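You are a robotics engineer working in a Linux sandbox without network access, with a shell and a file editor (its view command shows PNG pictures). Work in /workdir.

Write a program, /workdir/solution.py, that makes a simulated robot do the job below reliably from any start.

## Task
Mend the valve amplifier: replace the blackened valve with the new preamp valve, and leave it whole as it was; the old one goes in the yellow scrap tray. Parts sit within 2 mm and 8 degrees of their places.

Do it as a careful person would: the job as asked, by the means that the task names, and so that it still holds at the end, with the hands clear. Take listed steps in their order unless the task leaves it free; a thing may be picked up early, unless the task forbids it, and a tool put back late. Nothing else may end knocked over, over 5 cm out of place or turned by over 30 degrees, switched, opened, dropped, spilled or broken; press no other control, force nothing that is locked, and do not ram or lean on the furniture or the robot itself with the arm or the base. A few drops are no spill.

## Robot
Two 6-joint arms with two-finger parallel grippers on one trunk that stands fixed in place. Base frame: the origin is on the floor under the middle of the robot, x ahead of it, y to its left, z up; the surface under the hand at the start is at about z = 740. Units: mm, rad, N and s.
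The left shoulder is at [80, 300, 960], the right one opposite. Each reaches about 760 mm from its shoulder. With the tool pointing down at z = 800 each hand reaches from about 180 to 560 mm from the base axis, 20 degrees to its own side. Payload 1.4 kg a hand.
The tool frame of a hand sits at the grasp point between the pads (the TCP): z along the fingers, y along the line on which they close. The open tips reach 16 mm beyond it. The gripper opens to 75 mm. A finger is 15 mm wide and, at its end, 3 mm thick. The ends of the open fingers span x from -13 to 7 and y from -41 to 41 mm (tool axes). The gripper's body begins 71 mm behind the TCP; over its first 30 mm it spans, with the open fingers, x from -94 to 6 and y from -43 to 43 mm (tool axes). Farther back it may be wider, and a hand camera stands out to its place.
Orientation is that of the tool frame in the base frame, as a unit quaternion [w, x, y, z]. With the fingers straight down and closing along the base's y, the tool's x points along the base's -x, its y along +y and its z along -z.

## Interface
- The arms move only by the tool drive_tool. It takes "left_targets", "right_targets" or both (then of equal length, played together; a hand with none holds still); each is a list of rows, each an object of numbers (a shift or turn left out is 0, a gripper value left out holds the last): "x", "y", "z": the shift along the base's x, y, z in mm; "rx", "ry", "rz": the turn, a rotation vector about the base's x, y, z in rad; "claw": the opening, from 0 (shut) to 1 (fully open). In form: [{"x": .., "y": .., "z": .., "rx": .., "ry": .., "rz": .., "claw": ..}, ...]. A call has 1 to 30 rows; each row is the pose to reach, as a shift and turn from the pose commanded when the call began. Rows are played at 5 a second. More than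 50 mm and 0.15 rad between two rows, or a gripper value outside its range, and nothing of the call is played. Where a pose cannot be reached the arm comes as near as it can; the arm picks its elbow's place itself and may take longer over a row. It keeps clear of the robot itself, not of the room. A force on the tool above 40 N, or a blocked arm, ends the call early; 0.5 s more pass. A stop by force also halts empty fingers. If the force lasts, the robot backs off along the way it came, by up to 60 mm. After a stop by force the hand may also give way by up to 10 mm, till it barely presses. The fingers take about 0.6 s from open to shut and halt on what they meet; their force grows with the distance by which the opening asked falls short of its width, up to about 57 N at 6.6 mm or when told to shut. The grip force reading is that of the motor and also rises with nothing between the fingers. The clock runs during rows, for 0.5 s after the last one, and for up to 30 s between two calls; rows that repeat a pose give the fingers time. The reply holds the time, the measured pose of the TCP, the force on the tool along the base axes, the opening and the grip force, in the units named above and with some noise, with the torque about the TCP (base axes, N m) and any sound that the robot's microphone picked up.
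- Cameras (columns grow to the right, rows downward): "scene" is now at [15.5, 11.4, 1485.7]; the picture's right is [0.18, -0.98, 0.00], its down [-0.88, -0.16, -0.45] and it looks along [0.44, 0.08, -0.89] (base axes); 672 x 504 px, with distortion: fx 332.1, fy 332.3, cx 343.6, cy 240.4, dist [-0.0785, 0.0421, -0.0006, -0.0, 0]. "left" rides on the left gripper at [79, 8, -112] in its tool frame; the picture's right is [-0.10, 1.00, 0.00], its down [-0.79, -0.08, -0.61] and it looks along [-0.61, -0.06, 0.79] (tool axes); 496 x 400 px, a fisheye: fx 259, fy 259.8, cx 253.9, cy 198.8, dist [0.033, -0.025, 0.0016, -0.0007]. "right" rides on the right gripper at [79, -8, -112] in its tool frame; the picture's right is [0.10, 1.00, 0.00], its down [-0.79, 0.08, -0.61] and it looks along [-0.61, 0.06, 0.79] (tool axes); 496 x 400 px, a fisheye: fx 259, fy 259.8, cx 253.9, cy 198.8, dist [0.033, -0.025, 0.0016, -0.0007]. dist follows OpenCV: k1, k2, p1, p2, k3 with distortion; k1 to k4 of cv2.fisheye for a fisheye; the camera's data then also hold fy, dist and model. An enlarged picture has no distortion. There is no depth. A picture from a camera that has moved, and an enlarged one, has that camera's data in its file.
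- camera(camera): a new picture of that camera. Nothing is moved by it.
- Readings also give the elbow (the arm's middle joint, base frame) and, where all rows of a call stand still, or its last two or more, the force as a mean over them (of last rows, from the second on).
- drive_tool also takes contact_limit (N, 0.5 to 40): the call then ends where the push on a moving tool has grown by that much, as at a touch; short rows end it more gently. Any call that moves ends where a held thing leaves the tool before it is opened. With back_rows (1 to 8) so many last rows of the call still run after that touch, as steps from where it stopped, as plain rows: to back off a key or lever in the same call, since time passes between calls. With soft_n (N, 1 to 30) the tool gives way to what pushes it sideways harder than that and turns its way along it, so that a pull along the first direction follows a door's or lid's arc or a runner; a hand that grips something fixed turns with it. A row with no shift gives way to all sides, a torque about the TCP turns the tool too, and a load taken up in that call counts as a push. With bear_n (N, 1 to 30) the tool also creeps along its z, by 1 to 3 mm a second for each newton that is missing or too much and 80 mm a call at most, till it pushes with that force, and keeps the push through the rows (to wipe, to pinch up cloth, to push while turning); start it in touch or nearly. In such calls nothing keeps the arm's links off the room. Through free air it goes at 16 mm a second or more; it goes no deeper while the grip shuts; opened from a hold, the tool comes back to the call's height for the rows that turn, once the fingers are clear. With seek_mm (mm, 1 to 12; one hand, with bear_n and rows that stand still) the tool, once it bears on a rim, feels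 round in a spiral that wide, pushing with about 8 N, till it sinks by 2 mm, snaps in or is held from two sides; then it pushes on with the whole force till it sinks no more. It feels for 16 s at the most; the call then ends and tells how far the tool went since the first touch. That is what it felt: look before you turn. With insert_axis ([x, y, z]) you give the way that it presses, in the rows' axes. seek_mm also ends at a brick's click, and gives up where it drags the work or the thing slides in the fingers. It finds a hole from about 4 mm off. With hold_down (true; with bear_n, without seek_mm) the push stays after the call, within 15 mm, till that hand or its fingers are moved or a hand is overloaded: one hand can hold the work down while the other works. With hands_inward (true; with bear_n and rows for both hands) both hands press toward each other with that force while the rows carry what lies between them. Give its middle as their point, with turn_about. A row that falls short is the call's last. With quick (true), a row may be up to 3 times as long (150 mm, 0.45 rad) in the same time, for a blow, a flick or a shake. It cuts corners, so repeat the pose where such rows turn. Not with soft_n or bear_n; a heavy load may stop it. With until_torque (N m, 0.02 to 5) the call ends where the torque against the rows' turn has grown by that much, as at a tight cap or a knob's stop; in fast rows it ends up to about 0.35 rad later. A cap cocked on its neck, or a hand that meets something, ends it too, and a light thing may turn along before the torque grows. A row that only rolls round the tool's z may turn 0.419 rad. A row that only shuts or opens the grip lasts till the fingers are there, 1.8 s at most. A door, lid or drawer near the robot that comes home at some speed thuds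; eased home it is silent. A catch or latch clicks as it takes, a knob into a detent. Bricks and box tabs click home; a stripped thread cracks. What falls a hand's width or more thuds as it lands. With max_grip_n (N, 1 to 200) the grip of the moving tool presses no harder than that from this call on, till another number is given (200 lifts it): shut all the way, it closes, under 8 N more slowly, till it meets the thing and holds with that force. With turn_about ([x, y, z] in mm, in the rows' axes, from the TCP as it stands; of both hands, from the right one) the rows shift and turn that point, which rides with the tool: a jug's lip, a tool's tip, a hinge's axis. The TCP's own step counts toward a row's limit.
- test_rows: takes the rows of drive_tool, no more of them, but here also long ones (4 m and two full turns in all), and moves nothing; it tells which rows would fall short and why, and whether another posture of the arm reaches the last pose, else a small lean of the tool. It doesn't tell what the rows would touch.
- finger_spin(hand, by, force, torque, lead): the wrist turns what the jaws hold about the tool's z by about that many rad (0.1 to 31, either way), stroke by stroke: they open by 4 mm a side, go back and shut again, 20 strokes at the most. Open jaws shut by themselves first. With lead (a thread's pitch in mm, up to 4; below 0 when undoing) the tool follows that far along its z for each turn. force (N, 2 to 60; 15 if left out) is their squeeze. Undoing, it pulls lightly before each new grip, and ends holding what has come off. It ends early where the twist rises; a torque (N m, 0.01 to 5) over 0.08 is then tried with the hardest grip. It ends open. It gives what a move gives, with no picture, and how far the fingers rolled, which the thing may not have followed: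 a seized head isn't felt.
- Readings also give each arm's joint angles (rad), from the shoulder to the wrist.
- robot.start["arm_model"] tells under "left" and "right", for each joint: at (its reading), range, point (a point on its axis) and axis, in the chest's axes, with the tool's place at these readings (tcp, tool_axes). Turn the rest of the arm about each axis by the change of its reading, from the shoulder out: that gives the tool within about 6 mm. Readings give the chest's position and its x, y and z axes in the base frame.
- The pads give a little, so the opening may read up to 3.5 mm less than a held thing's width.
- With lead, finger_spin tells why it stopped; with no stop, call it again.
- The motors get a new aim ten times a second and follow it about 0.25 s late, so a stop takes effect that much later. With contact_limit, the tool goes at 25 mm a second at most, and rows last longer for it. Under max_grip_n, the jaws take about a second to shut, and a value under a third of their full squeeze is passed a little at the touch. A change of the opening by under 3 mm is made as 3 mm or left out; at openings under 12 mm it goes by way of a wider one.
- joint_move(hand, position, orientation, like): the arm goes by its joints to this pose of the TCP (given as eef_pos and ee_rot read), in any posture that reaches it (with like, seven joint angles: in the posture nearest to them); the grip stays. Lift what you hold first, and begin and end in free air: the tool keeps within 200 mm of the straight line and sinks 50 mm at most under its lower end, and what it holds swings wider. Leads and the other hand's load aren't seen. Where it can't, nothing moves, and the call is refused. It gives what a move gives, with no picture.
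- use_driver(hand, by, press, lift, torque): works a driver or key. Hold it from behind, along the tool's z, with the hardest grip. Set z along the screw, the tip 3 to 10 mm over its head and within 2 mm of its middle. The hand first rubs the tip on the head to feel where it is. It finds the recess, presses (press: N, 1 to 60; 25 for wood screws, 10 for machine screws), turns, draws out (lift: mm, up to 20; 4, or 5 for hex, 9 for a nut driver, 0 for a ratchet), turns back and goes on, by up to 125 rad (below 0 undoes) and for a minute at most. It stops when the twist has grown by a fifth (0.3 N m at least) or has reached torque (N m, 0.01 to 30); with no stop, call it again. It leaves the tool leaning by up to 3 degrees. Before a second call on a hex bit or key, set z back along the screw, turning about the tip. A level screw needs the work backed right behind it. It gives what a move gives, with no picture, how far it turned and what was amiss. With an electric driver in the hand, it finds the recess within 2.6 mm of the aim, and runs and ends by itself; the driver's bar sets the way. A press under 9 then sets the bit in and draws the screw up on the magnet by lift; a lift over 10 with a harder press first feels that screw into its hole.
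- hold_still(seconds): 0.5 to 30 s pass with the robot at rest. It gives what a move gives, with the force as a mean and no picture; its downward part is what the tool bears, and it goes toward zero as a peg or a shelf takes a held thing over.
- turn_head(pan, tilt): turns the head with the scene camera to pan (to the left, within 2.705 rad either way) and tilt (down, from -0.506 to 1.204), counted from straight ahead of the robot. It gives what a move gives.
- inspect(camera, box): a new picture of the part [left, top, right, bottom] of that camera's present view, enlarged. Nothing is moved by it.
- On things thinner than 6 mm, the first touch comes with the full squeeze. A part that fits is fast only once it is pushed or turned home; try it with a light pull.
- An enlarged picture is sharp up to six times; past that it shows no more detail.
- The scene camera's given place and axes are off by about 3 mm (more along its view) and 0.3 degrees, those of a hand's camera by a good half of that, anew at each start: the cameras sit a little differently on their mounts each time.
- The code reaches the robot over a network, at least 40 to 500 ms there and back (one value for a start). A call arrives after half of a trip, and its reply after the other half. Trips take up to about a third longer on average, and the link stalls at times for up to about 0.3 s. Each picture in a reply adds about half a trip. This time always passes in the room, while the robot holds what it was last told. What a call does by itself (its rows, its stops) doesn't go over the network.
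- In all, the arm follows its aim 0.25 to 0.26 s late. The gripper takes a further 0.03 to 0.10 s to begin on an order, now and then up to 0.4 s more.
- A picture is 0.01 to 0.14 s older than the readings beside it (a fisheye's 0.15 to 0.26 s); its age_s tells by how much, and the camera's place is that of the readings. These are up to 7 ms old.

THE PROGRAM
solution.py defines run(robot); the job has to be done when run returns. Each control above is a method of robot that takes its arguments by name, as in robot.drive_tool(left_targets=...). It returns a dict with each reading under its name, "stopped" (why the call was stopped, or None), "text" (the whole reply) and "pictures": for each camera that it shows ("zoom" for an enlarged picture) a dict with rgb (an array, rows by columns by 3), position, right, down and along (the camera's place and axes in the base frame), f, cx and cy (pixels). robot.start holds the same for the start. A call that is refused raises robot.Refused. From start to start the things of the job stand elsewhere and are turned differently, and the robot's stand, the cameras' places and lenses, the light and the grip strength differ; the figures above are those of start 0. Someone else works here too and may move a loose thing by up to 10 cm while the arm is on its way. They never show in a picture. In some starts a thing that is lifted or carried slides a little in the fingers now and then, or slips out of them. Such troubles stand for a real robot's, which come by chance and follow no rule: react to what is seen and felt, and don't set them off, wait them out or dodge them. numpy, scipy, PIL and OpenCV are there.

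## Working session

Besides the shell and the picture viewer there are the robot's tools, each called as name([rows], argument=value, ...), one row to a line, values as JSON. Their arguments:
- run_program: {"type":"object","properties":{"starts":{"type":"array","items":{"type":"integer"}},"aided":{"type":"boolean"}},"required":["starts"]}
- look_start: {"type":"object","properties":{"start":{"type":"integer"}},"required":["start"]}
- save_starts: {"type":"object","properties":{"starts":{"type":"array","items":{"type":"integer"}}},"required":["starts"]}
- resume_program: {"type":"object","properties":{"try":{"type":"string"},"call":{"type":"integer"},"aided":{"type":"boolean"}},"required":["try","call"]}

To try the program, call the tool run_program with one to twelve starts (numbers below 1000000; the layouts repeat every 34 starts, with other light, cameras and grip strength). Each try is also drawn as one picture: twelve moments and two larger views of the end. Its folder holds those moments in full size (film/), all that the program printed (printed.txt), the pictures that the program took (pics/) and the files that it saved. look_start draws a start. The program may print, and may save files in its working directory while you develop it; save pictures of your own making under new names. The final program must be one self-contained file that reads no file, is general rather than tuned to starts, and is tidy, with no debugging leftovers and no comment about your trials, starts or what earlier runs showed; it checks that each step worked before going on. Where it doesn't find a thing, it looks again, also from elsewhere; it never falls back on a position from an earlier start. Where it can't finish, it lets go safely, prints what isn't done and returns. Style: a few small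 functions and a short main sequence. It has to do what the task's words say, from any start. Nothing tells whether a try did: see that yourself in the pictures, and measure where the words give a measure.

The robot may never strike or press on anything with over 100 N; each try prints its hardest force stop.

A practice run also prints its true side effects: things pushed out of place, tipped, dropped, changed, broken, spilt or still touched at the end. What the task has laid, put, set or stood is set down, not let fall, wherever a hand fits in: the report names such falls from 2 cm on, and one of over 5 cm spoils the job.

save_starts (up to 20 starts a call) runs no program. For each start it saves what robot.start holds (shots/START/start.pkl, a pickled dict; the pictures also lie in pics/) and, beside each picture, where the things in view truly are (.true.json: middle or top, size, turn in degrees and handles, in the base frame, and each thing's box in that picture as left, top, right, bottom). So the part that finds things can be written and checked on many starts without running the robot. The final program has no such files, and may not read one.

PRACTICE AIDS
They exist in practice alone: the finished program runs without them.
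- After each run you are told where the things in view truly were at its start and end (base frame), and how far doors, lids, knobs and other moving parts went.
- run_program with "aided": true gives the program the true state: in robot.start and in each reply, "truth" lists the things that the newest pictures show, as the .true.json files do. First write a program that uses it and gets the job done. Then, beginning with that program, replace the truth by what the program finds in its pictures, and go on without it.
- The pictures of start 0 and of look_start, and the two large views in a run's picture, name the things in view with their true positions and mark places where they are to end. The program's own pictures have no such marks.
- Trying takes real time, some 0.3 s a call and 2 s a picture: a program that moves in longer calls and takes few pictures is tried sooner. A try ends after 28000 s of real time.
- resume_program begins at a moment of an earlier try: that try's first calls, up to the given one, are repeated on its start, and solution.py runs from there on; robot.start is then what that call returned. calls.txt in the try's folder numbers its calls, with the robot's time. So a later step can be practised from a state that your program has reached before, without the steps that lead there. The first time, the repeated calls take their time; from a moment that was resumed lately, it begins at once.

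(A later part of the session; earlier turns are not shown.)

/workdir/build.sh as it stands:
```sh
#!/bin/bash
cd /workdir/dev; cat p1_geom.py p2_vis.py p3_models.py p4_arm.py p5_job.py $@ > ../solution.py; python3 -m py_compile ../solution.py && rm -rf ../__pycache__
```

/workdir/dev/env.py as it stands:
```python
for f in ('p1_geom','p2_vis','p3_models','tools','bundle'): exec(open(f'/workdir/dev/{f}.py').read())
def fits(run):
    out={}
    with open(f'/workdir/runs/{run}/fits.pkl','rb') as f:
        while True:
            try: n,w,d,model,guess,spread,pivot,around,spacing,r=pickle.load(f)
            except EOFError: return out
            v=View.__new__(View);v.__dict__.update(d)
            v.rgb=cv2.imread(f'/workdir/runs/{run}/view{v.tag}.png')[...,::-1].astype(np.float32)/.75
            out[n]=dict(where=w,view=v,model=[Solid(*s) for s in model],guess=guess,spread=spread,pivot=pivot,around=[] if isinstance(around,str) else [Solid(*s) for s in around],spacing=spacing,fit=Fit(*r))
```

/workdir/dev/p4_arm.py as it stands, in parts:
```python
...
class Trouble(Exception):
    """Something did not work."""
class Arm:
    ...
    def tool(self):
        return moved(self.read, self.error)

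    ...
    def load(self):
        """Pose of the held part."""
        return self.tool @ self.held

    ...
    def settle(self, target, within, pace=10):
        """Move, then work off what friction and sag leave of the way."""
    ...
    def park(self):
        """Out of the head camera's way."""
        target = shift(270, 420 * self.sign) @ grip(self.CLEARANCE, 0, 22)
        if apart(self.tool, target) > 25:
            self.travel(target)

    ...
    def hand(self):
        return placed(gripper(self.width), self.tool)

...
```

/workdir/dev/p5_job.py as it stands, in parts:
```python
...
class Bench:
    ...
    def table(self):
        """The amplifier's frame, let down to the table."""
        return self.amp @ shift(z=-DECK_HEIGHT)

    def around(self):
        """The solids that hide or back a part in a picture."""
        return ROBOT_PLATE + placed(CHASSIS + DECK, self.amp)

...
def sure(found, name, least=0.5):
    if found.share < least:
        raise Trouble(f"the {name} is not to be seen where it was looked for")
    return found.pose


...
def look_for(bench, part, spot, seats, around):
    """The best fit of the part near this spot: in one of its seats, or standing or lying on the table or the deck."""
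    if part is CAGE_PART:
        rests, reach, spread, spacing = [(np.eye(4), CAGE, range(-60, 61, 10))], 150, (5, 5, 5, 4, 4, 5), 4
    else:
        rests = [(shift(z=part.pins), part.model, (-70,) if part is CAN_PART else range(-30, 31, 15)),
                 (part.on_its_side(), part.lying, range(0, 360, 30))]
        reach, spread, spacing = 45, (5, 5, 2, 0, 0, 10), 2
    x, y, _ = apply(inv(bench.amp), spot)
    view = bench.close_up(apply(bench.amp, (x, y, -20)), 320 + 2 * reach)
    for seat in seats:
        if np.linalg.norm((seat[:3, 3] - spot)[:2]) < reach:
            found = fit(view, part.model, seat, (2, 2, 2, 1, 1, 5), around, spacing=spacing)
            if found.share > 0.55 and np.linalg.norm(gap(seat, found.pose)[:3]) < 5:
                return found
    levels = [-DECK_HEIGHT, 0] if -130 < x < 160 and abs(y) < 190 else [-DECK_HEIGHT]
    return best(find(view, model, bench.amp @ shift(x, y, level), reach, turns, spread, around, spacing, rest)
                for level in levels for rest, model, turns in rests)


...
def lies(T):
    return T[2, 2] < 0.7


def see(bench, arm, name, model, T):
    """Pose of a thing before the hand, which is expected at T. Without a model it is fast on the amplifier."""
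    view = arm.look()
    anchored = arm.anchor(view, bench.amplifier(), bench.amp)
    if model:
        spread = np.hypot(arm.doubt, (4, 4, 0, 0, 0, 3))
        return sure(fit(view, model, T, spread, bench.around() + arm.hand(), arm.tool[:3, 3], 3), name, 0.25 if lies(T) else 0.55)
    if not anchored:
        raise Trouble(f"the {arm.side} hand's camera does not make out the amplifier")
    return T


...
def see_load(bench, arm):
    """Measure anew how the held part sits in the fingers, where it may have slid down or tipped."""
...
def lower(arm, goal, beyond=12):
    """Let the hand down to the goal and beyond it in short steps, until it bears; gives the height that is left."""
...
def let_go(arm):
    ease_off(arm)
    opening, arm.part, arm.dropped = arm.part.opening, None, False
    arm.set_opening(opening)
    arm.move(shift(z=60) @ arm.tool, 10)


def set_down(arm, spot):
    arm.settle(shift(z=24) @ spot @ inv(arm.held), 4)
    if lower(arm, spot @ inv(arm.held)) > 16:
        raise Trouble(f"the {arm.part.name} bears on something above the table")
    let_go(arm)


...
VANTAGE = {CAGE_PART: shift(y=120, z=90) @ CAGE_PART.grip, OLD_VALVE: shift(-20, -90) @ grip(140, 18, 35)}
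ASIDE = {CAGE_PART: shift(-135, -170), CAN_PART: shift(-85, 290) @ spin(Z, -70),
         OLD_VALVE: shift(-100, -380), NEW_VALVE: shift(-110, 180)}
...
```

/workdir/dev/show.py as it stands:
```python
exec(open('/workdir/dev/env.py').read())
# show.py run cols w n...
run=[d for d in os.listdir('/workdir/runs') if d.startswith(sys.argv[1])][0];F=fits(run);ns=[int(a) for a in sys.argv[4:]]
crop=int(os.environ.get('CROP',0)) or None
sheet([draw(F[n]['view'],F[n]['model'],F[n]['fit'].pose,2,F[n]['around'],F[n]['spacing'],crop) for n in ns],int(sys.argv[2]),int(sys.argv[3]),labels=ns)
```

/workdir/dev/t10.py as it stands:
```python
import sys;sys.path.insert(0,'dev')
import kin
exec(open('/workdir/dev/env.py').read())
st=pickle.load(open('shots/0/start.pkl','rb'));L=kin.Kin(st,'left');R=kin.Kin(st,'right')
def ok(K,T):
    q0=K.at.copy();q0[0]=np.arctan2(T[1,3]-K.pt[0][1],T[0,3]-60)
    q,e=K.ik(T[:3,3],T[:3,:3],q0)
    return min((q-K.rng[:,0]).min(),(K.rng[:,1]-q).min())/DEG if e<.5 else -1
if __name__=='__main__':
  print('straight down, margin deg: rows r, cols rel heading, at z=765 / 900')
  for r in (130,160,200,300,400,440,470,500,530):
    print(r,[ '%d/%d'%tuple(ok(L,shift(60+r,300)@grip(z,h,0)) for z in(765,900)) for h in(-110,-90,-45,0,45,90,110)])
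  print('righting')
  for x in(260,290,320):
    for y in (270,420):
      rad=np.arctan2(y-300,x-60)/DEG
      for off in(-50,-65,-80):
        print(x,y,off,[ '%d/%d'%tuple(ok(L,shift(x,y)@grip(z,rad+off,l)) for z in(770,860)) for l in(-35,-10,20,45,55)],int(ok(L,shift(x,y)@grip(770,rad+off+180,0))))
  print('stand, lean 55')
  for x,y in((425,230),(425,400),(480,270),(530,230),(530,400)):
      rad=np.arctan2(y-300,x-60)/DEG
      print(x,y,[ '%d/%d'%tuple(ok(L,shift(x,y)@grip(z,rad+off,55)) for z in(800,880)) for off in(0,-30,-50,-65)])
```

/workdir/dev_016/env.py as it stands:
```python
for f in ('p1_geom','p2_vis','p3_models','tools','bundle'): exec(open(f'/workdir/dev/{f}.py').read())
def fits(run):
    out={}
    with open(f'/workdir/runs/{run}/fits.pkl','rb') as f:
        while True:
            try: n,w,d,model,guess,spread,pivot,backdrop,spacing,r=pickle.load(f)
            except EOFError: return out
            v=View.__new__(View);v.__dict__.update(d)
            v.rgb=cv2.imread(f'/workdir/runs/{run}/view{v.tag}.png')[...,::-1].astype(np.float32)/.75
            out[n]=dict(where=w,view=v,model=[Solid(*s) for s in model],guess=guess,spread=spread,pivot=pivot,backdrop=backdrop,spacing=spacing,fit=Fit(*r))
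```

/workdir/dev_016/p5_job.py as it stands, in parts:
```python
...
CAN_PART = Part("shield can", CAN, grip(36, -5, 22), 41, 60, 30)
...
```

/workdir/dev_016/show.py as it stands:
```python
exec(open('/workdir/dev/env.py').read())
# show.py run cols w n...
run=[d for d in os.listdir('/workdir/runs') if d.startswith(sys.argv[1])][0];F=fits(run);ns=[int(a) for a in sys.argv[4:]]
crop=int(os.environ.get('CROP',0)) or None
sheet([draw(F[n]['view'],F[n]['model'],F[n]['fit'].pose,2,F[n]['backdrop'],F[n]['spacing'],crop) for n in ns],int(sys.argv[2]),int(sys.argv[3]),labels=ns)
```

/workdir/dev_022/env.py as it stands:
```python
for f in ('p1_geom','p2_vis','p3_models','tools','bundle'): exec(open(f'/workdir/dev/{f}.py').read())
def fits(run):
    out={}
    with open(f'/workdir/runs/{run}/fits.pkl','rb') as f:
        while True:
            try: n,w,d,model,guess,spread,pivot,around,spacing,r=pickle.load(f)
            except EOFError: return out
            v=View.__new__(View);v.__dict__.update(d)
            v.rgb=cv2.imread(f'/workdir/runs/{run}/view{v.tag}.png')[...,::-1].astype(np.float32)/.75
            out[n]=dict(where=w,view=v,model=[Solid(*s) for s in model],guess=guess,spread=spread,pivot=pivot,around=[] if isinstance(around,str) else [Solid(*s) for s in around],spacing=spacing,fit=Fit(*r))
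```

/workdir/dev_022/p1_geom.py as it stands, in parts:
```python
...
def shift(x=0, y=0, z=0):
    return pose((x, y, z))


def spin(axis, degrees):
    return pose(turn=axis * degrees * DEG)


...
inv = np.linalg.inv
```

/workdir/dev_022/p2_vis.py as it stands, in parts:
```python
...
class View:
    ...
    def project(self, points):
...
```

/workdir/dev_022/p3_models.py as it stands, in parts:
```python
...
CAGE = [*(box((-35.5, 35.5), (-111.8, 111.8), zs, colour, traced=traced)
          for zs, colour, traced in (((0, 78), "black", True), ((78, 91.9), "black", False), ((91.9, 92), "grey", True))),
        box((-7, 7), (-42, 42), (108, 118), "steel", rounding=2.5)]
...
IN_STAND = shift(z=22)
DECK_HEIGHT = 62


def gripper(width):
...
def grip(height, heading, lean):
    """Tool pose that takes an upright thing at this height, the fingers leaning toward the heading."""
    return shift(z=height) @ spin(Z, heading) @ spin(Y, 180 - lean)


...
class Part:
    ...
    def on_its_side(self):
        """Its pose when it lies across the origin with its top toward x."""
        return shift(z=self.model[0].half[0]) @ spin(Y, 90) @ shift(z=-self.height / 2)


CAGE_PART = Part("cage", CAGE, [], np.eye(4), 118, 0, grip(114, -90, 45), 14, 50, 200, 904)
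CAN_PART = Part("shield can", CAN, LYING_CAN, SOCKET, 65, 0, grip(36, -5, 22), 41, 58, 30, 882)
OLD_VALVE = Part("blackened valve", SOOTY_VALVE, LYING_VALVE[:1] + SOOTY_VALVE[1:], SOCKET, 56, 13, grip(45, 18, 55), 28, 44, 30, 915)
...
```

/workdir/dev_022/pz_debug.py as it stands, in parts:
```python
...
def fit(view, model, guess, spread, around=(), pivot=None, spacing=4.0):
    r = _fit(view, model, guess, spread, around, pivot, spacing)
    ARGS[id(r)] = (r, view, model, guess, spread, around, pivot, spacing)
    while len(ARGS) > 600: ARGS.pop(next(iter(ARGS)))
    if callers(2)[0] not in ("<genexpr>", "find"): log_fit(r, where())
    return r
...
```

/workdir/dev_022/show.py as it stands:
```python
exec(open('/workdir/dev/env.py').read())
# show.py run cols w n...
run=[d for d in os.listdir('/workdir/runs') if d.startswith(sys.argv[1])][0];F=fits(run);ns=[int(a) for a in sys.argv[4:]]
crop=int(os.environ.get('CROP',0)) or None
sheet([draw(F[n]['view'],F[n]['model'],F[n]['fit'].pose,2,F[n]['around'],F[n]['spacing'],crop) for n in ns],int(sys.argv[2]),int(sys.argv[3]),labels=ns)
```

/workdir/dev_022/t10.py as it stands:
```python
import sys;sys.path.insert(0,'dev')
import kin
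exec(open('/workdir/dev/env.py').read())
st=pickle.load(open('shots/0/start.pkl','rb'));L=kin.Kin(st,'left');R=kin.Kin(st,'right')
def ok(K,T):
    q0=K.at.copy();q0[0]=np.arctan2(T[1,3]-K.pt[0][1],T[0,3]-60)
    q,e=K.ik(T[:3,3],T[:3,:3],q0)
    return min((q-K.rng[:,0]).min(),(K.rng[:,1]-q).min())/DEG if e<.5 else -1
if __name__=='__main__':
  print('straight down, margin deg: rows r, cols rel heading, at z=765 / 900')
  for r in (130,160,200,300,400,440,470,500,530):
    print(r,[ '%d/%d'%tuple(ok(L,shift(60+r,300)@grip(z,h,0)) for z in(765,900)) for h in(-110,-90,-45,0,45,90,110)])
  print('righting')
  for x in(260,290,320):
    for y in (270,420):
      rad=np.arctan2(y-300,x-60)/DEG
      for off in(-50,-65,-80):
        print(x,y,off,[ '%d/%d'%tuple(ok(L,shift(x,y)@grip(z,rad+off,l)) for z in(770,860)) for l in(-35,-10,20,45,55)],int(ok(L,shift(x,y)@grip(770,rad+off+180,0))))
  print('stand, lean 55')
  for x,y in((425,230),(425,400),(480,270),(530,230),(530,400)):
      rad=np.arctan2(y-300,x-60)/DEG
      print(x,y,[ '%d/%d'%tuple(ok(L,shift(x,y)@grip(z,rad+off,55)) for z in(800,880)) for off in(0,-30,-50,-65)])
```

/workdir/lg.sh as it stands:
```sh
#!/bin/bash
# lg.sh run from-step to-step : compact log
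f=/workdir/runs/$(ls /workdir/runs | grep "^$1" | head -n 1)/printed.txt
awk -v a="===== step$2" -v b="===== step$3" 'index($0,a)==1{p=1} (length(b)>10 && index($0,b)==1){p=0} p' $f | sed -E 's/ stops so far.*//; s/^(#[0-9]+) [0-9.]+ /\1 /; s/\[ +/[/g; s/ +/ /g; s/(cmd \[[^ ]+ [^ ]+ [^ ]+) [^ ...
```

```bash
cd /workdir && cat > dev/sub.py <<'E'
def sub(f,a,b):
    f='/workdir/dev/'+f;s=open(f).read(); assert s.count(a)==1,(f,a,s.count(a)); open(f,'w').write(s.replace(a,b))
E
python3 - <<'E'
exec(open('dev/sub.py').read())
J='p5_job.py'
sub(J,'''        rests, reach, spread, spacing = [(np.eye(4), CAGE, range(-60, 61, 10))], 150, (5, 5, 5, 4, 4, 5), 4
    else:
        rests = [(shift(z=part.pins), part.model, (-70,) if part is CAN_PART else range(-30, 31, 15)),
                 (part.on_its_side(), part.lying, range(0, 360, 30))]
        reach, spread, spacing = 45, (5, 5, 2, 0, 0, 10), 2
''','''        reach, spacing, rests = 150, 4, [(np.eye(4), CAGE, range(-60, 61, 10), (5, 5, 5, 4, 4, 5))]
    else:
        reach, spacing, turns = 45, 2, (-70,) if part is CAN_PART else range(-30, 31, 15)
        rests = [(shift(z=part.pins), part.model, turns, (5, 5, 2, 0, 0, 10)),
                 (part.on_its_side(), part.lying, range(0, 360, 30), (5, 5, 3, 2.5, 2.5, 10))]
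''')
sub(J,'for level in levels for rest, model, turns in rests)','for level in levels for rest, model, turns, spread in rests)')
sub(J,'''        return sure(fit(view, model, T, spread, bench.around() + arm.hand(), arm.tool[:3, 3], 3), name, 0.25 if lies(T) else 0.55)
''','''        found = fit(view, model, T, spread, bench.around() + arm.hand(), arm.tool[:3, 3], 3)
        return sure(found, name, 0.25 if lies(T) else 0.35 if found.count > 110 else 0.55)
''')
sub(J,'''def set_down(arm, spot):
    arm.settle(shift(z=24) @ spot @ inv(arm.held), 4)
    if lower(arm, spot @ inv(arm.held)) > 16:
        raise Trouble(f"the {arm.part.name} bears on something above the table")
    let_go(arm)
''','''def set_down(bench, arm, spot):
    """Let the held part down on the table. Where it bears early, look whether it has slid in the fingers."""
    arm.settle(shift(z=24) @ spot @ inv(arm.held), 4)
    if lower(arm, spot @ inv(arm.held)) > 16:
        see_load(bench, arm)
        if arm.load[2, 3] > spot[2, 3] + 14:
            raise Trouble(f"the {arm.part.name} bears on something above the table")
    let_go(arm)
''')
s=open('dev/'+J).read().replace('    set_down(arm, ','    set_down(bench, arm, ');open('dev/'+J,'w').write(s)
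E
grep -n "set_down" dev/p5_job.py; ./build.sh pz_debug.py; ./lg.sh 023_start70 3 4 | cut -c1-170 | tail -n 62
```

```text
275:def set_down(bench, arm, spot):
297:    set_down(bench, arm, spot)
302:    set_down(bench, arm, righting_spot(bench))
330:    set_down(bench, arm, spot)
#143 l move<fetch [525.5 276.7 805.7] cmd [0. 0. 8.] short [0.3 0.3 4.9] F [-0.8 -0.5 -2.7] w 27.7 31.7
#144 l move<fetch [525.2 276.6 819.2] cmd [0.3 0.3 12.9] short [0.6 0.4 -0.6] F [4.8 0.4 -2.1] w 27.7 31.7
#145 l move<fetch [526.5 277.8 832.4] cmd [0.6 0.4 13.4] short [-0.7 -0.8 0.2] F [0.4 -1.3 -1.7] w 27.7 31.8
#146 l move<rise<carry<put_in_place [527.9 276.3 891.2] cmd [0. 0. 58.9] short [-1.4 1.5 0.1] F [0. 0.7 -1.6] w 27.7 32.3
 truth preamp [528, 276, 872] -5 0
 fit54 anchor<see_load<carry<put_in_place [474.4 27.8 800.4 0.1 0.4 -0.5] d [-2.4 -0.5 0.7 0.1 0.4 -0.5] share 0.71 n 180
 fit55 see_load<carry<put_in_place [527.7 276.1 851.5 -0.7 -1.3 -4.4] d [0. -1.9 0.3 -0.3 -1.1 -0.2] share 0.70 n 116
 fit56 best<see_load<carry<put_in_place [527.6 276.2 851.8 -0.8 -1.6 -4.4] d [-13.3 2.4 -1. 4.5 17.7 -0.4] share 0.71 n 116
#149 l move<travel<carry<put_in_place [476.9 98.1 895.9] cmd [-50. -178.2 0.5] short [0.7 1.1 -5.] F [-0.5 0.3 0.6] w 27.7 31.9
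 truth preamp [476, 93, 876] -1 2
 fit57 anchor<see_load<carry<put_in_place [478.5 34.1 801.5 0.1 0.3 0.3] d [1.6 5.8 1.7 0.1 0.3 0.3] share 0.87 n 297
 fit58 see_load<carry<put_in_place [473.8 92.2 856.1 -0.7 -1.5 -0.6] d [-1. 1. 1. -0.1 -0.9 0.3] share 0.46 n 97
 fit59 best<see_load<carry<put_in_place [477.2 91. 850.7 0.2 2.1 -0.9] d [16. -3.9 6.1 -3.3 -18.4 0. ] share 0.59 n 109
#152 l move<settle<carry<put_in_place [469.3 102.4 862.6] cmd [-1.9 7.4 -27.1] short [4. -2.5 4.3] F [4.3 -2.4 -0.6] w 27.7 32.0
#153 l move<settle<carry<put_in_place [474. 100.5 866. ] cmd [4. -2.5 4.3] short [-0.7 -0.6 0.9] F [2. -2. -1.9] w 27.7 31.5
 truth preamp [476, 101, 848] 0 1
 fit60 anchor<see_load<seat<put_in_place [478. 27.3 801.4 -0.3 -0.3 -0. ] d [1.2 -1. 1.7 -0.3 -0.3 0. ] share 0.80 n 286
 truth preamp [477, 101, 848] 0 1
 fit61 see_load<seat<put_in_place [476.3 99.6 824.2 -0.1 -1. -0.4] d [-0.2 -0.4 2.6 -0.7 -1.3 -0.6] share 0.70 n 114
 fit62 best<see_load<seat<put_in_place [476.2 99.7 824.3 -0.1 -1.1 -0.3] d [9.2 -2.7 -0.9 -1.9 -10. -0.7] share 0.68 n 112
#156 l move<settle<seat<put_in_place [476.5 99.8 865.3] cmd [1.2 -1.4 -4.4] short [-2.1 0. -4.9] F [-4.1 2.1 0. ] w 27.7 31.9
#157 l move<settle<seat<put_in_place [476.1 99.2 861.3] cmd [-2.1 0. -4.9] short [-1.7 0.6 -0.9] F [-1.3 0.1 1.1] w 27.7 31.5
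#158 l move<settle<seat<put_in_place [474.7 99.6 859.5] cmd [-1.7 0.6 -0.9] short [-0.3 0.2 0.9] F [-4.4 2.2 -0.2] w 27.7 31.4
#159 l lower<seat<put_in_place [472.1 101.3 856. ] cmd [-0.1 0.1 -3.] short [2.5 -1.6 0.5] F [1. -0.5 0.9] w 27.7 31.6
#160 l lower<seat<put_in_place [472.3 99.8 853.9] cmd [0.9 -0.6 -3.] short [0.7 0.9 -0.9] F [1.8 -0.4 4.9] w 27.7 31.4
#161 l lower<seat<put_in_place [472.4 100.8 853.2] cmd [0.8 0. -3.] short [0.7 -1. -2.3] F [0.3 -0.3 7.3] w 27.7 31.5
#162 l move<settle<seat<put_in_place [476. 99.7 854.8] cmd [2. -1. 8.] short [-1.6 0.1 6.4] F [-0.8 0.6 -1.9] w 27.7 31.6
#163 l move<settle<seat<put_in_place [475.4 98.3 859.4] cmd [-1.6 0.1 6.4] short [-1. 1.5 1.8] F [2.1 -1.4 -2.7] w 27.7 31.4
 truth preamp [479, 100, 842] 1 0
 fit63 anchor<see_load<seat<put_in_place [475. 26.9 799.5 0.1 0.2 -0.3] d [-1.8 -1.4 -0.3 0.1 0.2 -0.3] share 0.82 n 284
 truth preamp [479, 100, 843] 1 0
 fit64 see_load<seat<put_in_place [478.9 98.1 819.1 -0.4 -0.5 0.1] d [-0.6 0. 0.1 -0. -0.1 -0.1] share 0.61 n 103
 fit65 best<see_load<seat<put_in_place [479. 98. 818.8 -0.4 -0.4 0.1] d [9. -2.7 -1.3 -1.9 -9.9 -0.8] share 0.66 n 107
#166 l move<settle<seat<put_in_place [474.9 100.1 862.7] cmd [-1.7 0.2 1.5] short [-0. -0.1 -1.6] F [-0.8 0.2 -2.5] w 27.7 31.6
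#167 l move<settle<seat<put_in_place [475.1 101. 862.3] cmd [-0. -0.1 -1.6] short [-0.2 -1. -1.2] F [0.5 -0.7 -0.5] w 27.7 31.2
#168 l move<settle<seat<put_in_place [474.1 101. 861.5] cmd [-0.2 -1. -1.2] short [0.8 -1. -0.4] F [2.4 -1.6 -0.4] w 27.7 31.5
#169 l move<settle<seat<put_in_place [472.9 101.3 859.6] cmd [0.8 -1. -0.4] short [2. -1.3 1.5] F [1.5 -1.1 -0.9] w 27.7 31.5
#170 l move<settle<seat<put_in_place [473.9 100. 860. ] cmd [2. -1.3 1.5] short [1. -0. 1.1] F [-0.7 0.2 -2.3] w 27.7 32.1
#171 l move<settle<seat<put_in_place [476.7 99.1 862.6] cmd [1. -0. 1.1] short [-1.8 0.9 -1.5] F [-2.1 1.2 -1.4] w 27.7 31.7
#172 l move<settle<seat<put_in_place [476.5 98.9 862.2] cmd [-1.8 0.9 -1.5] short [-1.6 1.1 -1.1] F [-2.3 1. -0.5] w 27.7 31.4
#173 l lower<seat<put_in_place [476.4 99.5 861.3] cmd [-0.7 0.4 -3.] short [-0.6 -0.2 -2.1] F [-4.7 1.2 -0.4] w 27.7 31.6
#174 l lower<seat<put_in_place [475.1 99.4 858.9] cmd [-0.6 0.2 -3.] short [0.7 0.3 -0.6] F [-1.1 -0.6 0.6] w 27.7 31.9
#175 l lower<seat<put_in_place [474.6 100.4 855.2] cmd [-0.1 0.2 -3.] short [0.4 -0.8 0.7] F [0.1 -0.5 1.4] w 27.7 31.6
#176 l lower<seat<put_in_place [474.9 99.7 853. ] cmd [0.1 -0.2 -3.] short [-0.2 0.5 -0.8] F [-0.3 0.8 1.4] w 27.7 31.2
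#177 l lower<seat<put_in_place [474.6 99.8 848.9] cmd [-0. 0.1 -3.] short [0.3 0. 1.1] F [1.7 -0.6 0.9] w 27.7 30.9
#178 l lower<seat<put_in_place [474.5 99.6 847.2] cmd [0.1 0.1 -3.] short [0.2 0.3 -1.3] F [0.6 -0.1 1.5] w 27.7 31.8
#179 l lower<seat<put_in_place [474.4 99.2 843.2] cmd [0.1 0.1 -3.] short [0.2 0.5 1.] F [-3.1 2.8 -0.1] w 27.7 31.9
#180 l lower<seat<put_in_place [475. 99.5 841. ] cmd [0.2 0.3 -3.] short [-0.4 0. -0.8] F [-5. 2.3 3.3] w 27.7 31.9
#181 l lower<seat<put_in_place [474.9 99.2 840.5] cmd [-0.1 0.2 -3.] short [0. 0.5 -2.5] F [0.2 -0.3 9.6] w 27.7 31.6
#182 l press<seat<put_in_place [474.7 99.1 839.7] cmd [0. 0. -2.5] short [0.2 0.1 -1.7] F [-0.3 0. 13.1] w 27.7 31.4
#183 l press<seat<put_in_place [474.7 99.3 839.3] cmd [0. 0. -2.5] short [0. -0.2 -2.1] F [-1.4 0.6 15.7] w 27.7 31.4
#184 l press<seat<put_in_place [474.8 100.3 838.7] cmd [0. 0. -2.5] short [-0.1 -1. -1.9] F [-2.1 -0.1 19.6] w 27.7 31.7
#185 l press<seat<put_in_place [474.6 100.2 838.2] cmd [0. 0. -2.5] short [0.2 0.1 -2.] F [-3.6 2.1 22.5] w 27.7 30.7
#186 l press<seat<put_in_place [473.9 100.4 837.1] cmd [0. 0. -2.5] short [0.7 -0.2 -1.4] F [-3.1 1.6 23.6] w 27.7 31.4 heard: snap
#187 l ease_off<let_go<seat<put_in_place [474.6 100.2 838.6] cmd [0. 0. 9.4] short [-0.7 0.2 7.9] F [-6.5 3.9 8.7] w 27.7 31.9
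#188 l set_opening<let_go<seat<put_in_place [474.8 100.4 840.5] cmd [0. 0. 0.] short [-0.2 -0.2 -1.9] F [-0.4 0.3 -0.6] w 55.7 0.0
#189 l move<let_go<seat<put_in_place [475.5 98.7 890.2] cmd [0. 0. 60.] short [-0.7 1.7 10.3] F [-0.6 0.2 -2.5] w 55.7 0.0
--- survey step3 after call 189
#190 l move<rise<travel<park<survey [477.1 100. 950.6] cmd [0. 0. 59.8] short [-1.6 -1.3 -0.6] F [-0.5 1.5 -2. ] w 55.7 0.1
#191 l move<travel<park<survey<survey [268.7 420.6 951.2] cmd [-207.1 320. -0.6] short [1.3 -0.6 -1.2] F [3.2 0.3 0.8] w 55.7 0.0
 truth preamp [477, 100, 824] 0 0
 fit66 survey<survey [476.8 28.3 799.7 0. 0. -0.1] d [0. -0. -0. 0. 0. -0.] share 0.89 n 428
```

```bash
cd /workdir && for s in 69 72 76 78; do echo == $s; ./lg.sh 023_start$s 1 2 | grep -E "truth shield" | sed -n '1p;$p'; ./lg.sh 023_start$s 4 5 | grep -E "truth shield|locate|fit[0-9]+ see<|fit[0-9]+ see_load" | cut -c1-170; done; grep -l "shield" runs/0*/printed.txt | wc -l
```

```text
== 69
 truth shield [376, 151, 918] 0 0
 truth shield [294, 368, 773] -73 0
 fit63 best<look_for<locate [293.2 362.5 737.4 0. 0. -69.6] d [1.6 2.2 -0.4 0. 0. 0.2] share 0.80 n 76
 truth shield [355, 434, 773] -79 0
 fit65 see<fetch [293.2 362.5 737.4 0. 0. -69.6] d [0. 0. 0. 0. 0. 0.] share 0.00 n 0
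 fit68 best<look_for<locate [339.7 406.8 738.2 0. 0. -69.8] d [3.2 -3.6 -0. 0. 0. -0. ] share 0.10 n 13
 fit69 best<look_for<locate [355.3 427.6 737.7 0. 0. -69.7] d [0.5 -1.3 -0.5 0. 0. 0.1] share 0.73 n 73
 fit70 best<look_for<locate [362.2 529.4 760.4 -10.7 89.5 10.7] d [2.5 -4.7 1.1 0. 0. 13.5] share 0.32 n 81
 fit71 best<look_for<locate [515.2 -166.1 758.7 16.1 88.9 -16.1] d [-7.1 -2.4 -0.7 0. 0. 9.2] share 0.18 n 55
 fit72 best<look_for<locate [380.8 -240.8 759.8 118.7 16.7 -118.7] d [9. -5.8 0.4 0. -0. -14.1] share 0.01 n 12
 fit73 best<locate [355.3 427.6 737.7 0. 0. -69.7] d [0.5 -1.3 -0.5 0. 0. 0.1] share 0.73 n 73
 fit75 see<fetch [356.1 430.1 740.8 0.1 0.1 -69.7] d [0.8 2.5 3.1 0.1 0. -0. ] share 0.96 n 59
 fit77 see<fetch [355.9 431.1 740.2 0.4 0.3 -69.7] d [-0.2 1. -0.7 0.4 0. -0. ] share 0.90 n 56
 truth shield [356, 436, 916] -77 0
 fit81 see_load<carry<put_in_place [357.1 431.6 883.7 0.3 0.5 -69.5] d [1.5 -0.7 -0.1 -0. 0.1 0. ] share 0.65 n 108
 truth shield [374, 156, 915] -8 2
 fit84 see_load<carry<put_in_place [373.9 151. 880.3 1.7 0.7 -1. ] d [-1.2 1.3 0.5 0.3 0.5 0.1] share 0.58 n 140
 truth shield [377, 151, 902] -7 0
 fit87 see_load<seat<put_in_place [377.8 146. 867. 0.4 0.1 1.1] d [0.4 -0.8 0. -0.2 -0.1 -0. ] share 0.54 n 141
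 truth shield [377, 150, 835] -8 0
== 72
 truth shield [477, 150, 913] 0 0
 truth shield [398, 368, 773] -72 0
 fit63 best<look_for<locate [398.1 369.6 741.5 0. 0. -70.4] d [0.9 -0.9 0.1 0. 0. -0. ] share 0.77 n 75
 fit65 see<fetch [399.1 371.9 738.2 -0. -0.1 -70.4] d [1.1 2.2 -3.3 -0.1 -0.1 -0. ] share 0.96 n 58
 fit67 see<fetch [398.7 372.8 737.1 -0.4 -0.8 -70.4] d [-0.5 0.9 -1.1 -0.7 -0.3 -0. ] share 0.96 n 58
 truth shield [400, 368, 917] -73 0
 fit71 see_load<carry<put_in_place [399.5 371.6 882.3 -1. -1.1 -70.5] d [-0.5 -1.1 -0.5 -0.6 -0. 0. ] share 0.91 n 119
 truth shield [473, 144, 920] -3 1
 fit74 see_load<carry<put_in_place [471.6 145.9 888.3 1.1 -0.5 -1.7] d [-1. -0.3 0.1 0. 0.1 -0. ] share 0.54 n 139
 truth shield [476, 150, 900] -2 1
 fit77 see_load<seat<put_in_place [473.9 151. 868.6 0.3 0.4 0.3] d [0.9 -0.5 -0. 0. -0.1 0. ] share 0.54 n 148
 truth shield [477, 150, 835] -3 0
== 76
 truth shield [375, 100, 912] -4 0
 truth shield [290, 322, 773] -74 0
 fit65 best<look_for<locate [292.6 319.8 741.5 0. 0. -70.1] d [2.1 1.1 -0.3 0. 0. 0.1] share 0.82 n 79
 fit69 see<fetch [296.1 316.4 742.3 -0.2 -1.1 -70.1] d [3.5 -3.4 0.8 -0.8 -0.7 -0. ] share 0.96 n 59
 fit73 see<fetch [295.7 316.7 741.6 -0.2 -1.3 -70.1] d [-0.4 0.3 -0.8 -0.1 -0.1 -0. ] share 0.96 n 58
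 truth shield [293, 322, 909] -75 4
 fit77 see_load<carry<put_in_place [299.4 315.2 878.8 -3.1 -4.5 -69.8] d [2. -2.3 -3.4 -3.9 -1. -0.1] share 0.61 n 100
 truth shield [376, 95, 916] -6 1
 fit80 see_load<carry<put_in_place [379. 92.3 884.5 -0.6 -0.8 -1.5] d [-0.9 -0.6 0.2 0.1 -0. 0. ] share 0.50 n 145
 truth shield [376, 101, 902] -5 1
 fit83 see_load<seat<put_in_place [378.1 98.9 870.9 0.2 0.3 0.2] d [-0.1 0.1 0.2 0. 0. -0. ] share 0.62 n 161
 truth shield [377, 100, 835] -5 0
== 78
 truth shield [426, 100, 907] -5 4
 truth shield [340, 321, 773] -74 0
 fit61 best<look_for<locate [342.7 318.5 735.7 0. 0. -69.8] d [2.8 1.5 -0.1 0. 0. 0.1] share 0.83 n 79
 fit65 see<fetch [334.7 303.8 738.2 -3.3 -0.4 -69.8] d [-8. -14.7 2.5 -2.8 1.5 -0. ] share 0.96 n 56
 fit69 see<fetch [335.5 304.4 736.6 -3.6 -0.6 -69.8] d [0.8 0.6 -1.6 -0.3 -0. 0. ] share 0.96 n 58
 truth shield [340, 322, 920] -74 0
 fit73 see_load<carry<put_in_place [336.9 305.4 883.4 -3.7 -0.5 -69.8] d [0.2 0.8 0. -0.1 0.1 -0. ] share 0.62 n 124
 truth shield [427, 98, 921] -6 1
 fit76 see_load<carry<put_in_place [430.2 93.7 884.2 -0.7 -0.3 -0.8] d [0.8 -0.7 -0.1 -0.1 0. 0. ] share 0.58 n 143
 truth shield [429, 99, 901] -5 0
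 fit79 see_load<seat<put_in_place [432.1 96.5 864.3 0.2 -0.1 0.6] d [-0.2 -0.6 0.2 0.1 0.1 0. ] share 0.56 n 142
 truth shield [427, 100, 835] -5 0
88
```

```bash
cd /workdir && cat > dev/t22.py <<'E'
__name__='x'
exec(open('/workdir/dev/t10.py').read())
for h in (-5,0):
    print(h,[int(min(ok(L,shift(x,y+70,802)@grip(z,h,22)) for z in (36,120,150))) for x in (377,427,477) for y in (-20,30,80,130)])
E
python3 dev/t22.py; python3 dev/show.py 023_start72 2 800 63 67; cp runs/023_start72/view63.png pics/b.png; python3 - <<'E'
import cv2,numpy as np,glob
a=cv2.imread('/workdir/runs/023_start72/view63.png');b=cv2.imread('/workdir/runs/023_start72/view66.png')
import os;print(sorted(os.listdir('/workdir/runs/023_start72'))[:80])
E
```

```text
-5 [33, 36, 39, 40, 30, 34, 37, 39, 24, 29, 33, 35]
0 [31, 35, 38, 39, 28, 33, 36, 38, 22, 28, 32, 35]
['calls.txt', 'film', 'film.png', 'fits.pkl', 'pics', 'printed.txt', 'solution.py', 'states.txt', 'view1.png', 'view10.png', 'view100.png', 'view12.png', 'view13.png', 'view14.png', 'view15.png', 'view16.png', 'view17.png', 'view2.png', 'view20.png', 'view25.png', 'view28.png', 'view29.png', 'view3.png', 'view30.png', 'view31.png', 'view32.png', 'view33.png', 'view34.png', 'view36.png', 'view38.png', 'view39.png', 'view4.png', 'view40.png', 'view41.png', 'view42.png', 'view45.png', 'view46.png', 'view48.png', 'view5.png', 'view50.png', 'view52.png', 'view53.png', 'view55.png', 'view56.png', 'view58.png', 'view59.png', 'view6.png', 'view61.png', 'view62.png', 'view63.png', 'view64.png', 'view66.png', 'view68.png', 'view73.png', 'view76.png', 'view79.png', 'view8.png', 'view80.png', 'view81.png', 'view82.png', 'view86.png', 'view90.png', 'view92.png', 'view94.png', 'view96.png', 'view98.png', 'view99.png']
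```

View /workdir/pics/a.png

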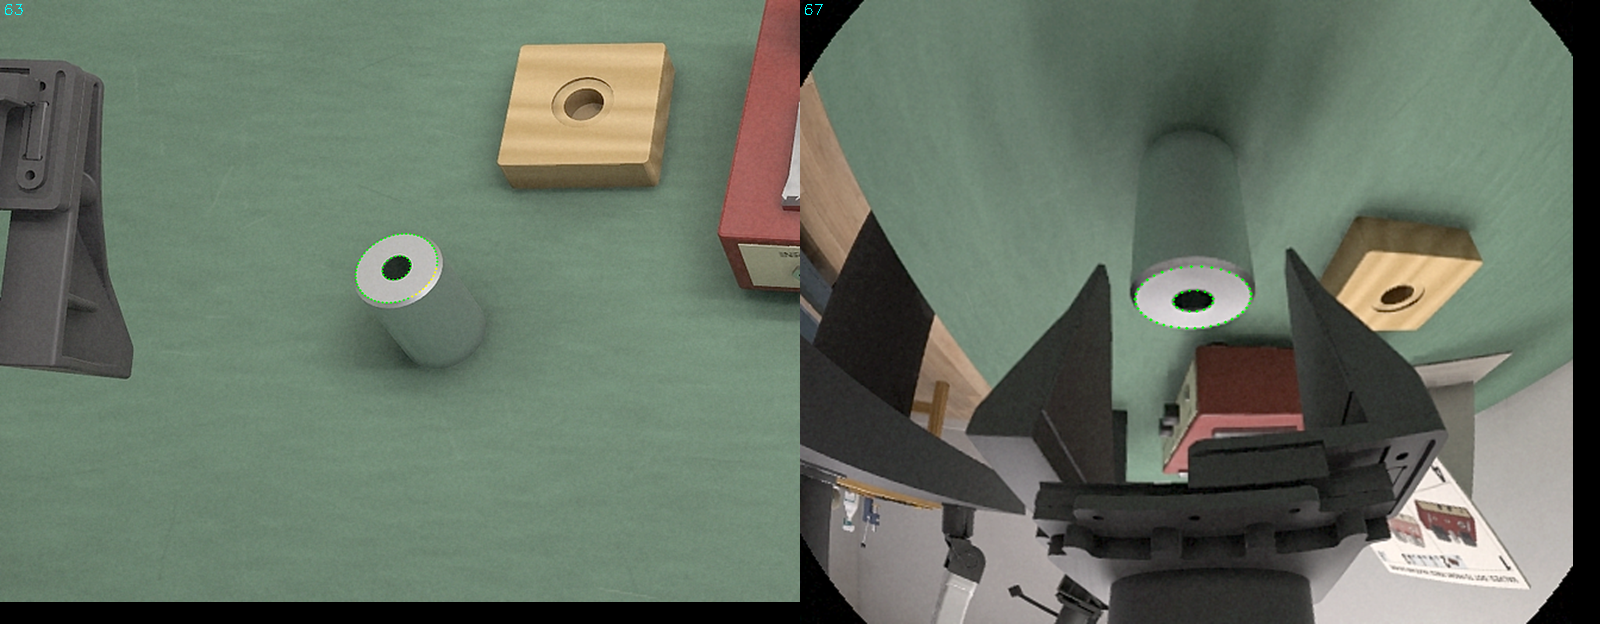

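```bash
cd /workdir && ls runs/023_start74/pics | grep scene | head -30 | tr '\n' ' '; cat runs/023_start74/pics/$(ls runs/023_start74/pics | grep scene.json | sed -n 3p); grep -n "def " dev/tools.py
```

```text
000_scene.json 000_scene.png 007_scene.json 007_scene.png 059_scene.json 059_scene.png 119_scene.json 119_scene.png 123_scene.json 123_scene.png 165_scene.json 165_scene.png 169_scene.json 169_scene.png 204_scene.json 204_scene.png 210_scene.json 210_scene.png 256_scene.json 256_scene.png 259_scene.json 259_scene.png 320_scene.json 320_scene.png 323_scene.json 323_scene.png 369_scene.json 369_scene.png {"position": [20.3, -9.9, 1490.0], "right": [-0.1483, -0.9889, 0.0], "down": [-0.8532, 0.128, -0.5056], "along": [0.5001, -0.075, -0.8627], "f": 296.5, "cx": 343.6, "cy": 240.4, "fy": 296.7, "dist": [-0.0785, 0.0421, -0.0006, -0.0, 0], "model": "radial", "age_s": 0.027}4:def load(path):
7:def draw(view,model,T,k=2,around=(),spacing=4.,crop=None,im=None):
17:def sheet(ims,cols,w,out='/workdir/pics/a.png',asp=.78,labels=None):
24:def show6(g): return np.r_[g[:3],g[3:]/DEG]
```

```bash
cd /workdir && sed -n 1,24p dev/tools.py | cut -c1-220; cat > dev/t23.py <<'E'
exec(open('/workdir/dev/env.py').read())
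import glob
ims=[]
for run,k in (('023_start74','256'),('023_start69',None)):
    fs=sorted(glob.glob(f'/workdir/runs/{run}/pics/*_scene.png'))
    f=[x for x in fs if k and k in os.path.basename(x)] or fs[7:8]
    v=load(f[0][:-4]) if not os.path.exists(f[0][:-4]) else None
    im=cv2.resize(cv2.imread(f[0]),None,fx=3,fy=3,interpolation=cv2.INTER_CUBIC)
    for (x,y),c in (((377,130),(0,0,255)),((477,130),(0,255,255)),((377,-20),(255,0,255))):
        a=np.linspace(0,6.28,60)
        for p in v.project(np.stack([x-85+100*np.cos(a),y+290+100*np.sin(a),805+0*a],-1)): cv2.circle(im,tuple((p*3).astype(int)),2,c,-1)
    ims.append(im[500:1300,:1100])
cv2.imwrite('/workdir/pics/a.png',np.hstack(ims))
E
python3 dev/t23.py
```

```text
import json,pickle,sys,os,glob
from PIL import Image
np.set_printoptions(precision=2,suppress=True,linewidth=170)
def load(path):
    if not path.startswith('/'): path='/workdir/runs/'+path
    d=json.load(open(path.replace('.png','.json')));d['rgb']=np.array(Image.open(path).convert('RGB'));return d
def draw(view,model,T,k=2,around=(),spacing=4.,crop=None,im=None):
    if im is None: im=cv2.resize((255*np.clip(view.rgb/255,0,1)**.75).astype(np.uint8),None,fx=k,fy=k,interpolation=cv2.INTER_CUBIC)
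    e=visible_edges(view,model,T,around,spacing)
    if len(e.points):
        f,w=nearest_edges(view,e,2)
        for p,a,b in zip(e.pixels,f,w):
            cv2.circle(im,tuple(np.rint(((p+.5)*k-.5)*16).astype(int)),int(8*k+4),(0,255,0) if b>.2 and abs(a)<1.2 else (255,255,0) if b>.2 else (255,0,255),-1,cv2.LINE_AA,4)
    if crop:
        lo=np.maximum(e.pixels.min(0)-crop,0)*k;hi=(e.pixels.max(0)+crop)*k;im=im[int(lo[1]):int(hi[1]),int(lo[0]):int(hi[0])]
    return im
def sheet(ims,cols,w,out='/workdir/pics/a.png',asp=.78,labels=None):
    h=int(w*asp);W=Image.new('RGB',(cols*w,-(-len(ims)//cols)*h))
    for i,im in enumerate(ims):
        im=Image.fromarray(im);k=min(w/im.width,h/im.height);im=np.array(im.resize((int(im.width*k),int(im.height*k)),Image.LANCZOS))
        if labels: cv2.putText(im,str(labels[i]),(3,14),0,.5,(0,255,255))
        W.paste(Image.fromarray(im),((i%cols)*w,(i//cols)*h))
    W.save(out)
def show6(g): return np.r_[g[:3],g[3:]/DEG]Traceback (most recent call last):
  File "/workdir/dev/t23.py", line 7, in <module>
    v=load(f[0][:-4]) if not os.path.exists(f[0][:-4]) else None
      ~~~~^^^^^^^^^^^
  File "<string>", line 6, in load
FileNotFoundError: [Errno 2] No such file or directory: '/workdir/runs/023_start74/pics/256_scene'
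```

```bash
cd /workdir && sed -i 's/v=load(f\[0\]\[:-4\]).*/v=View(load(f[0]))/' dev/t23.py && python3 dev/t23.py
```

```text
(no output)
```

View /workdir/pics/a.png

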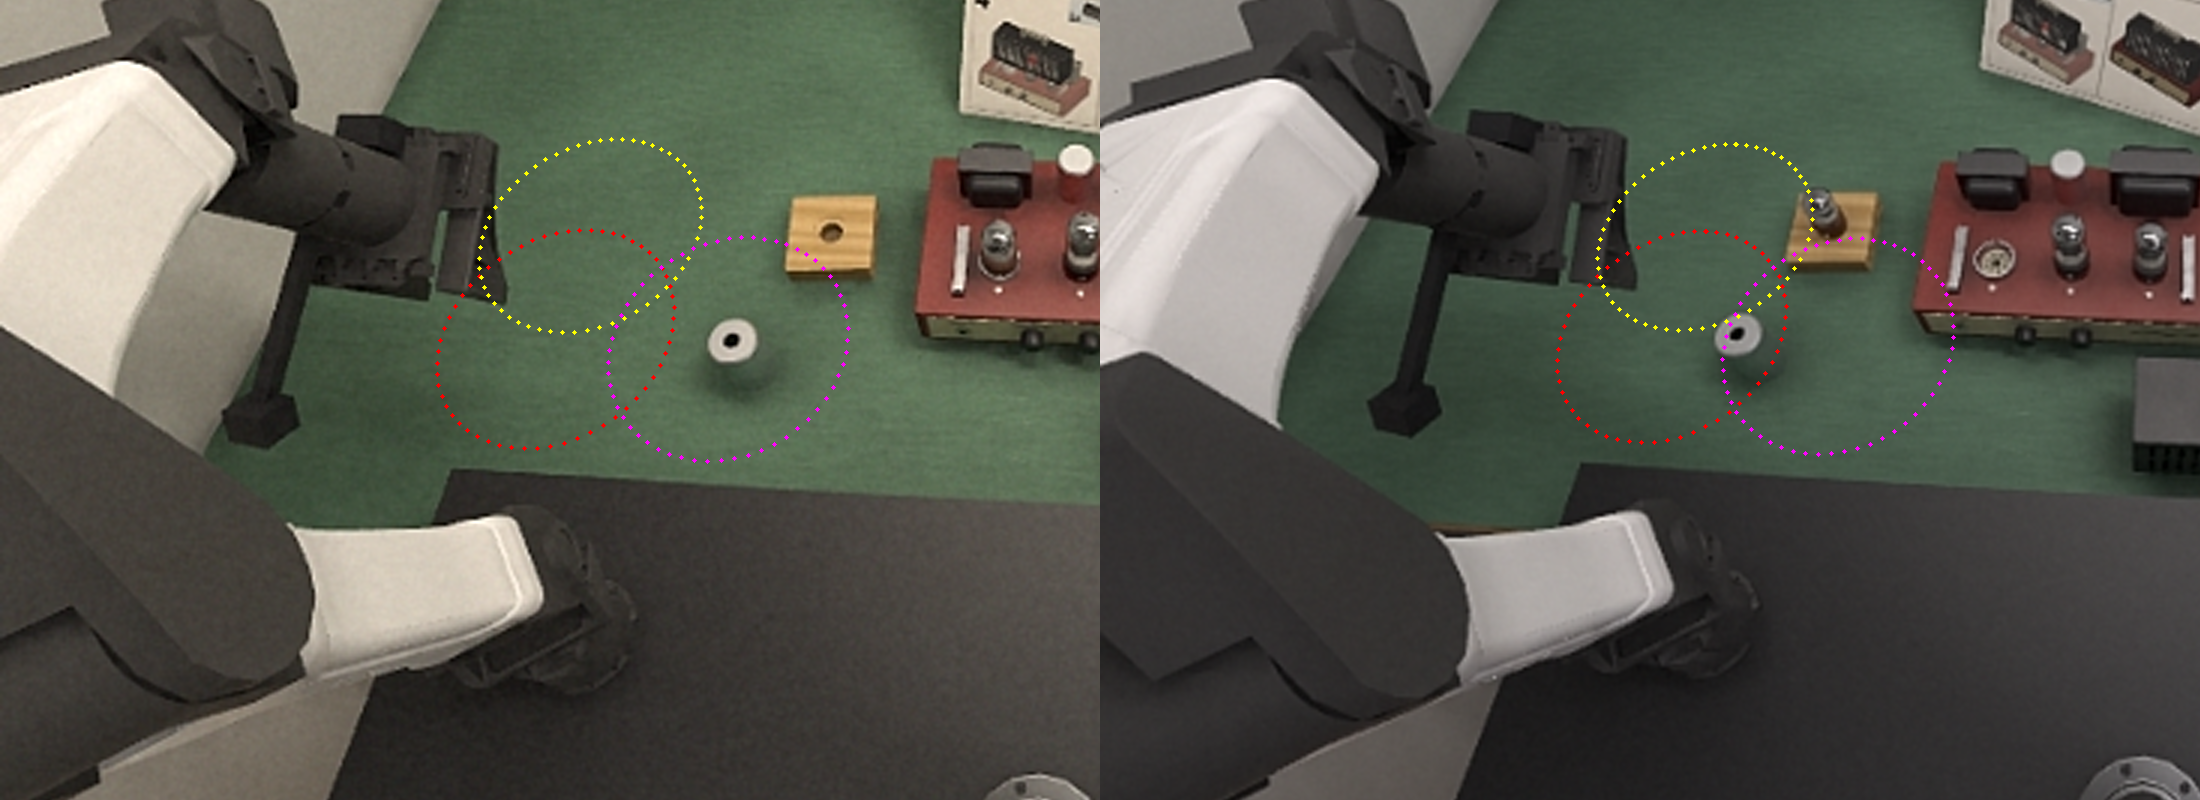

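```bash
cd /workdir && python3 - <<'E'
exec(open('dev/sub.py').read())
sub('p4_arm.py','grip(self.CLEARANCE, 0, 22)','grip(self.CLEARANCE + 50, 0, 22)')
sub('p3_models.py','grip(36, -5, 22)','grip(36, 0, 22)')
sub('p5_job.py','shift(-85, 290) @ spin(Z, -70)','shift(-85, 290) @ spin(Z, CAN_TURN)')
sub('p5_job.py','(-70,) if part is CAN_PART','[CAN_TURN] if part is CAN_PART')
sub('p3_models.py','DECK_HEIGHT = 62\n','DECK_HEIGHT = 62\nCAN_TURN = -75  # of the can on the table, so that the camera of the hand that holds it faces the amplifier\n')
E
cat > dev/t22.py <<'E'
__name__='x'
exec(open('/workdir/dev/t10.py').read())
print([ok(L,shift(270,420)@grip(z,0,22)) for z in (950,1000)],[ok(R,shift(270,-420)@grip(z,0,22)) for z in (950,1000)])
E
python3 dev/t22.py; ./build.sh pz_debug.py
```

```text
[np.float64(35.91711061964784), np.float64(24.563321462626323)] [np.float64(35.93307940084708), np.float64(24.56786100710825)]
```

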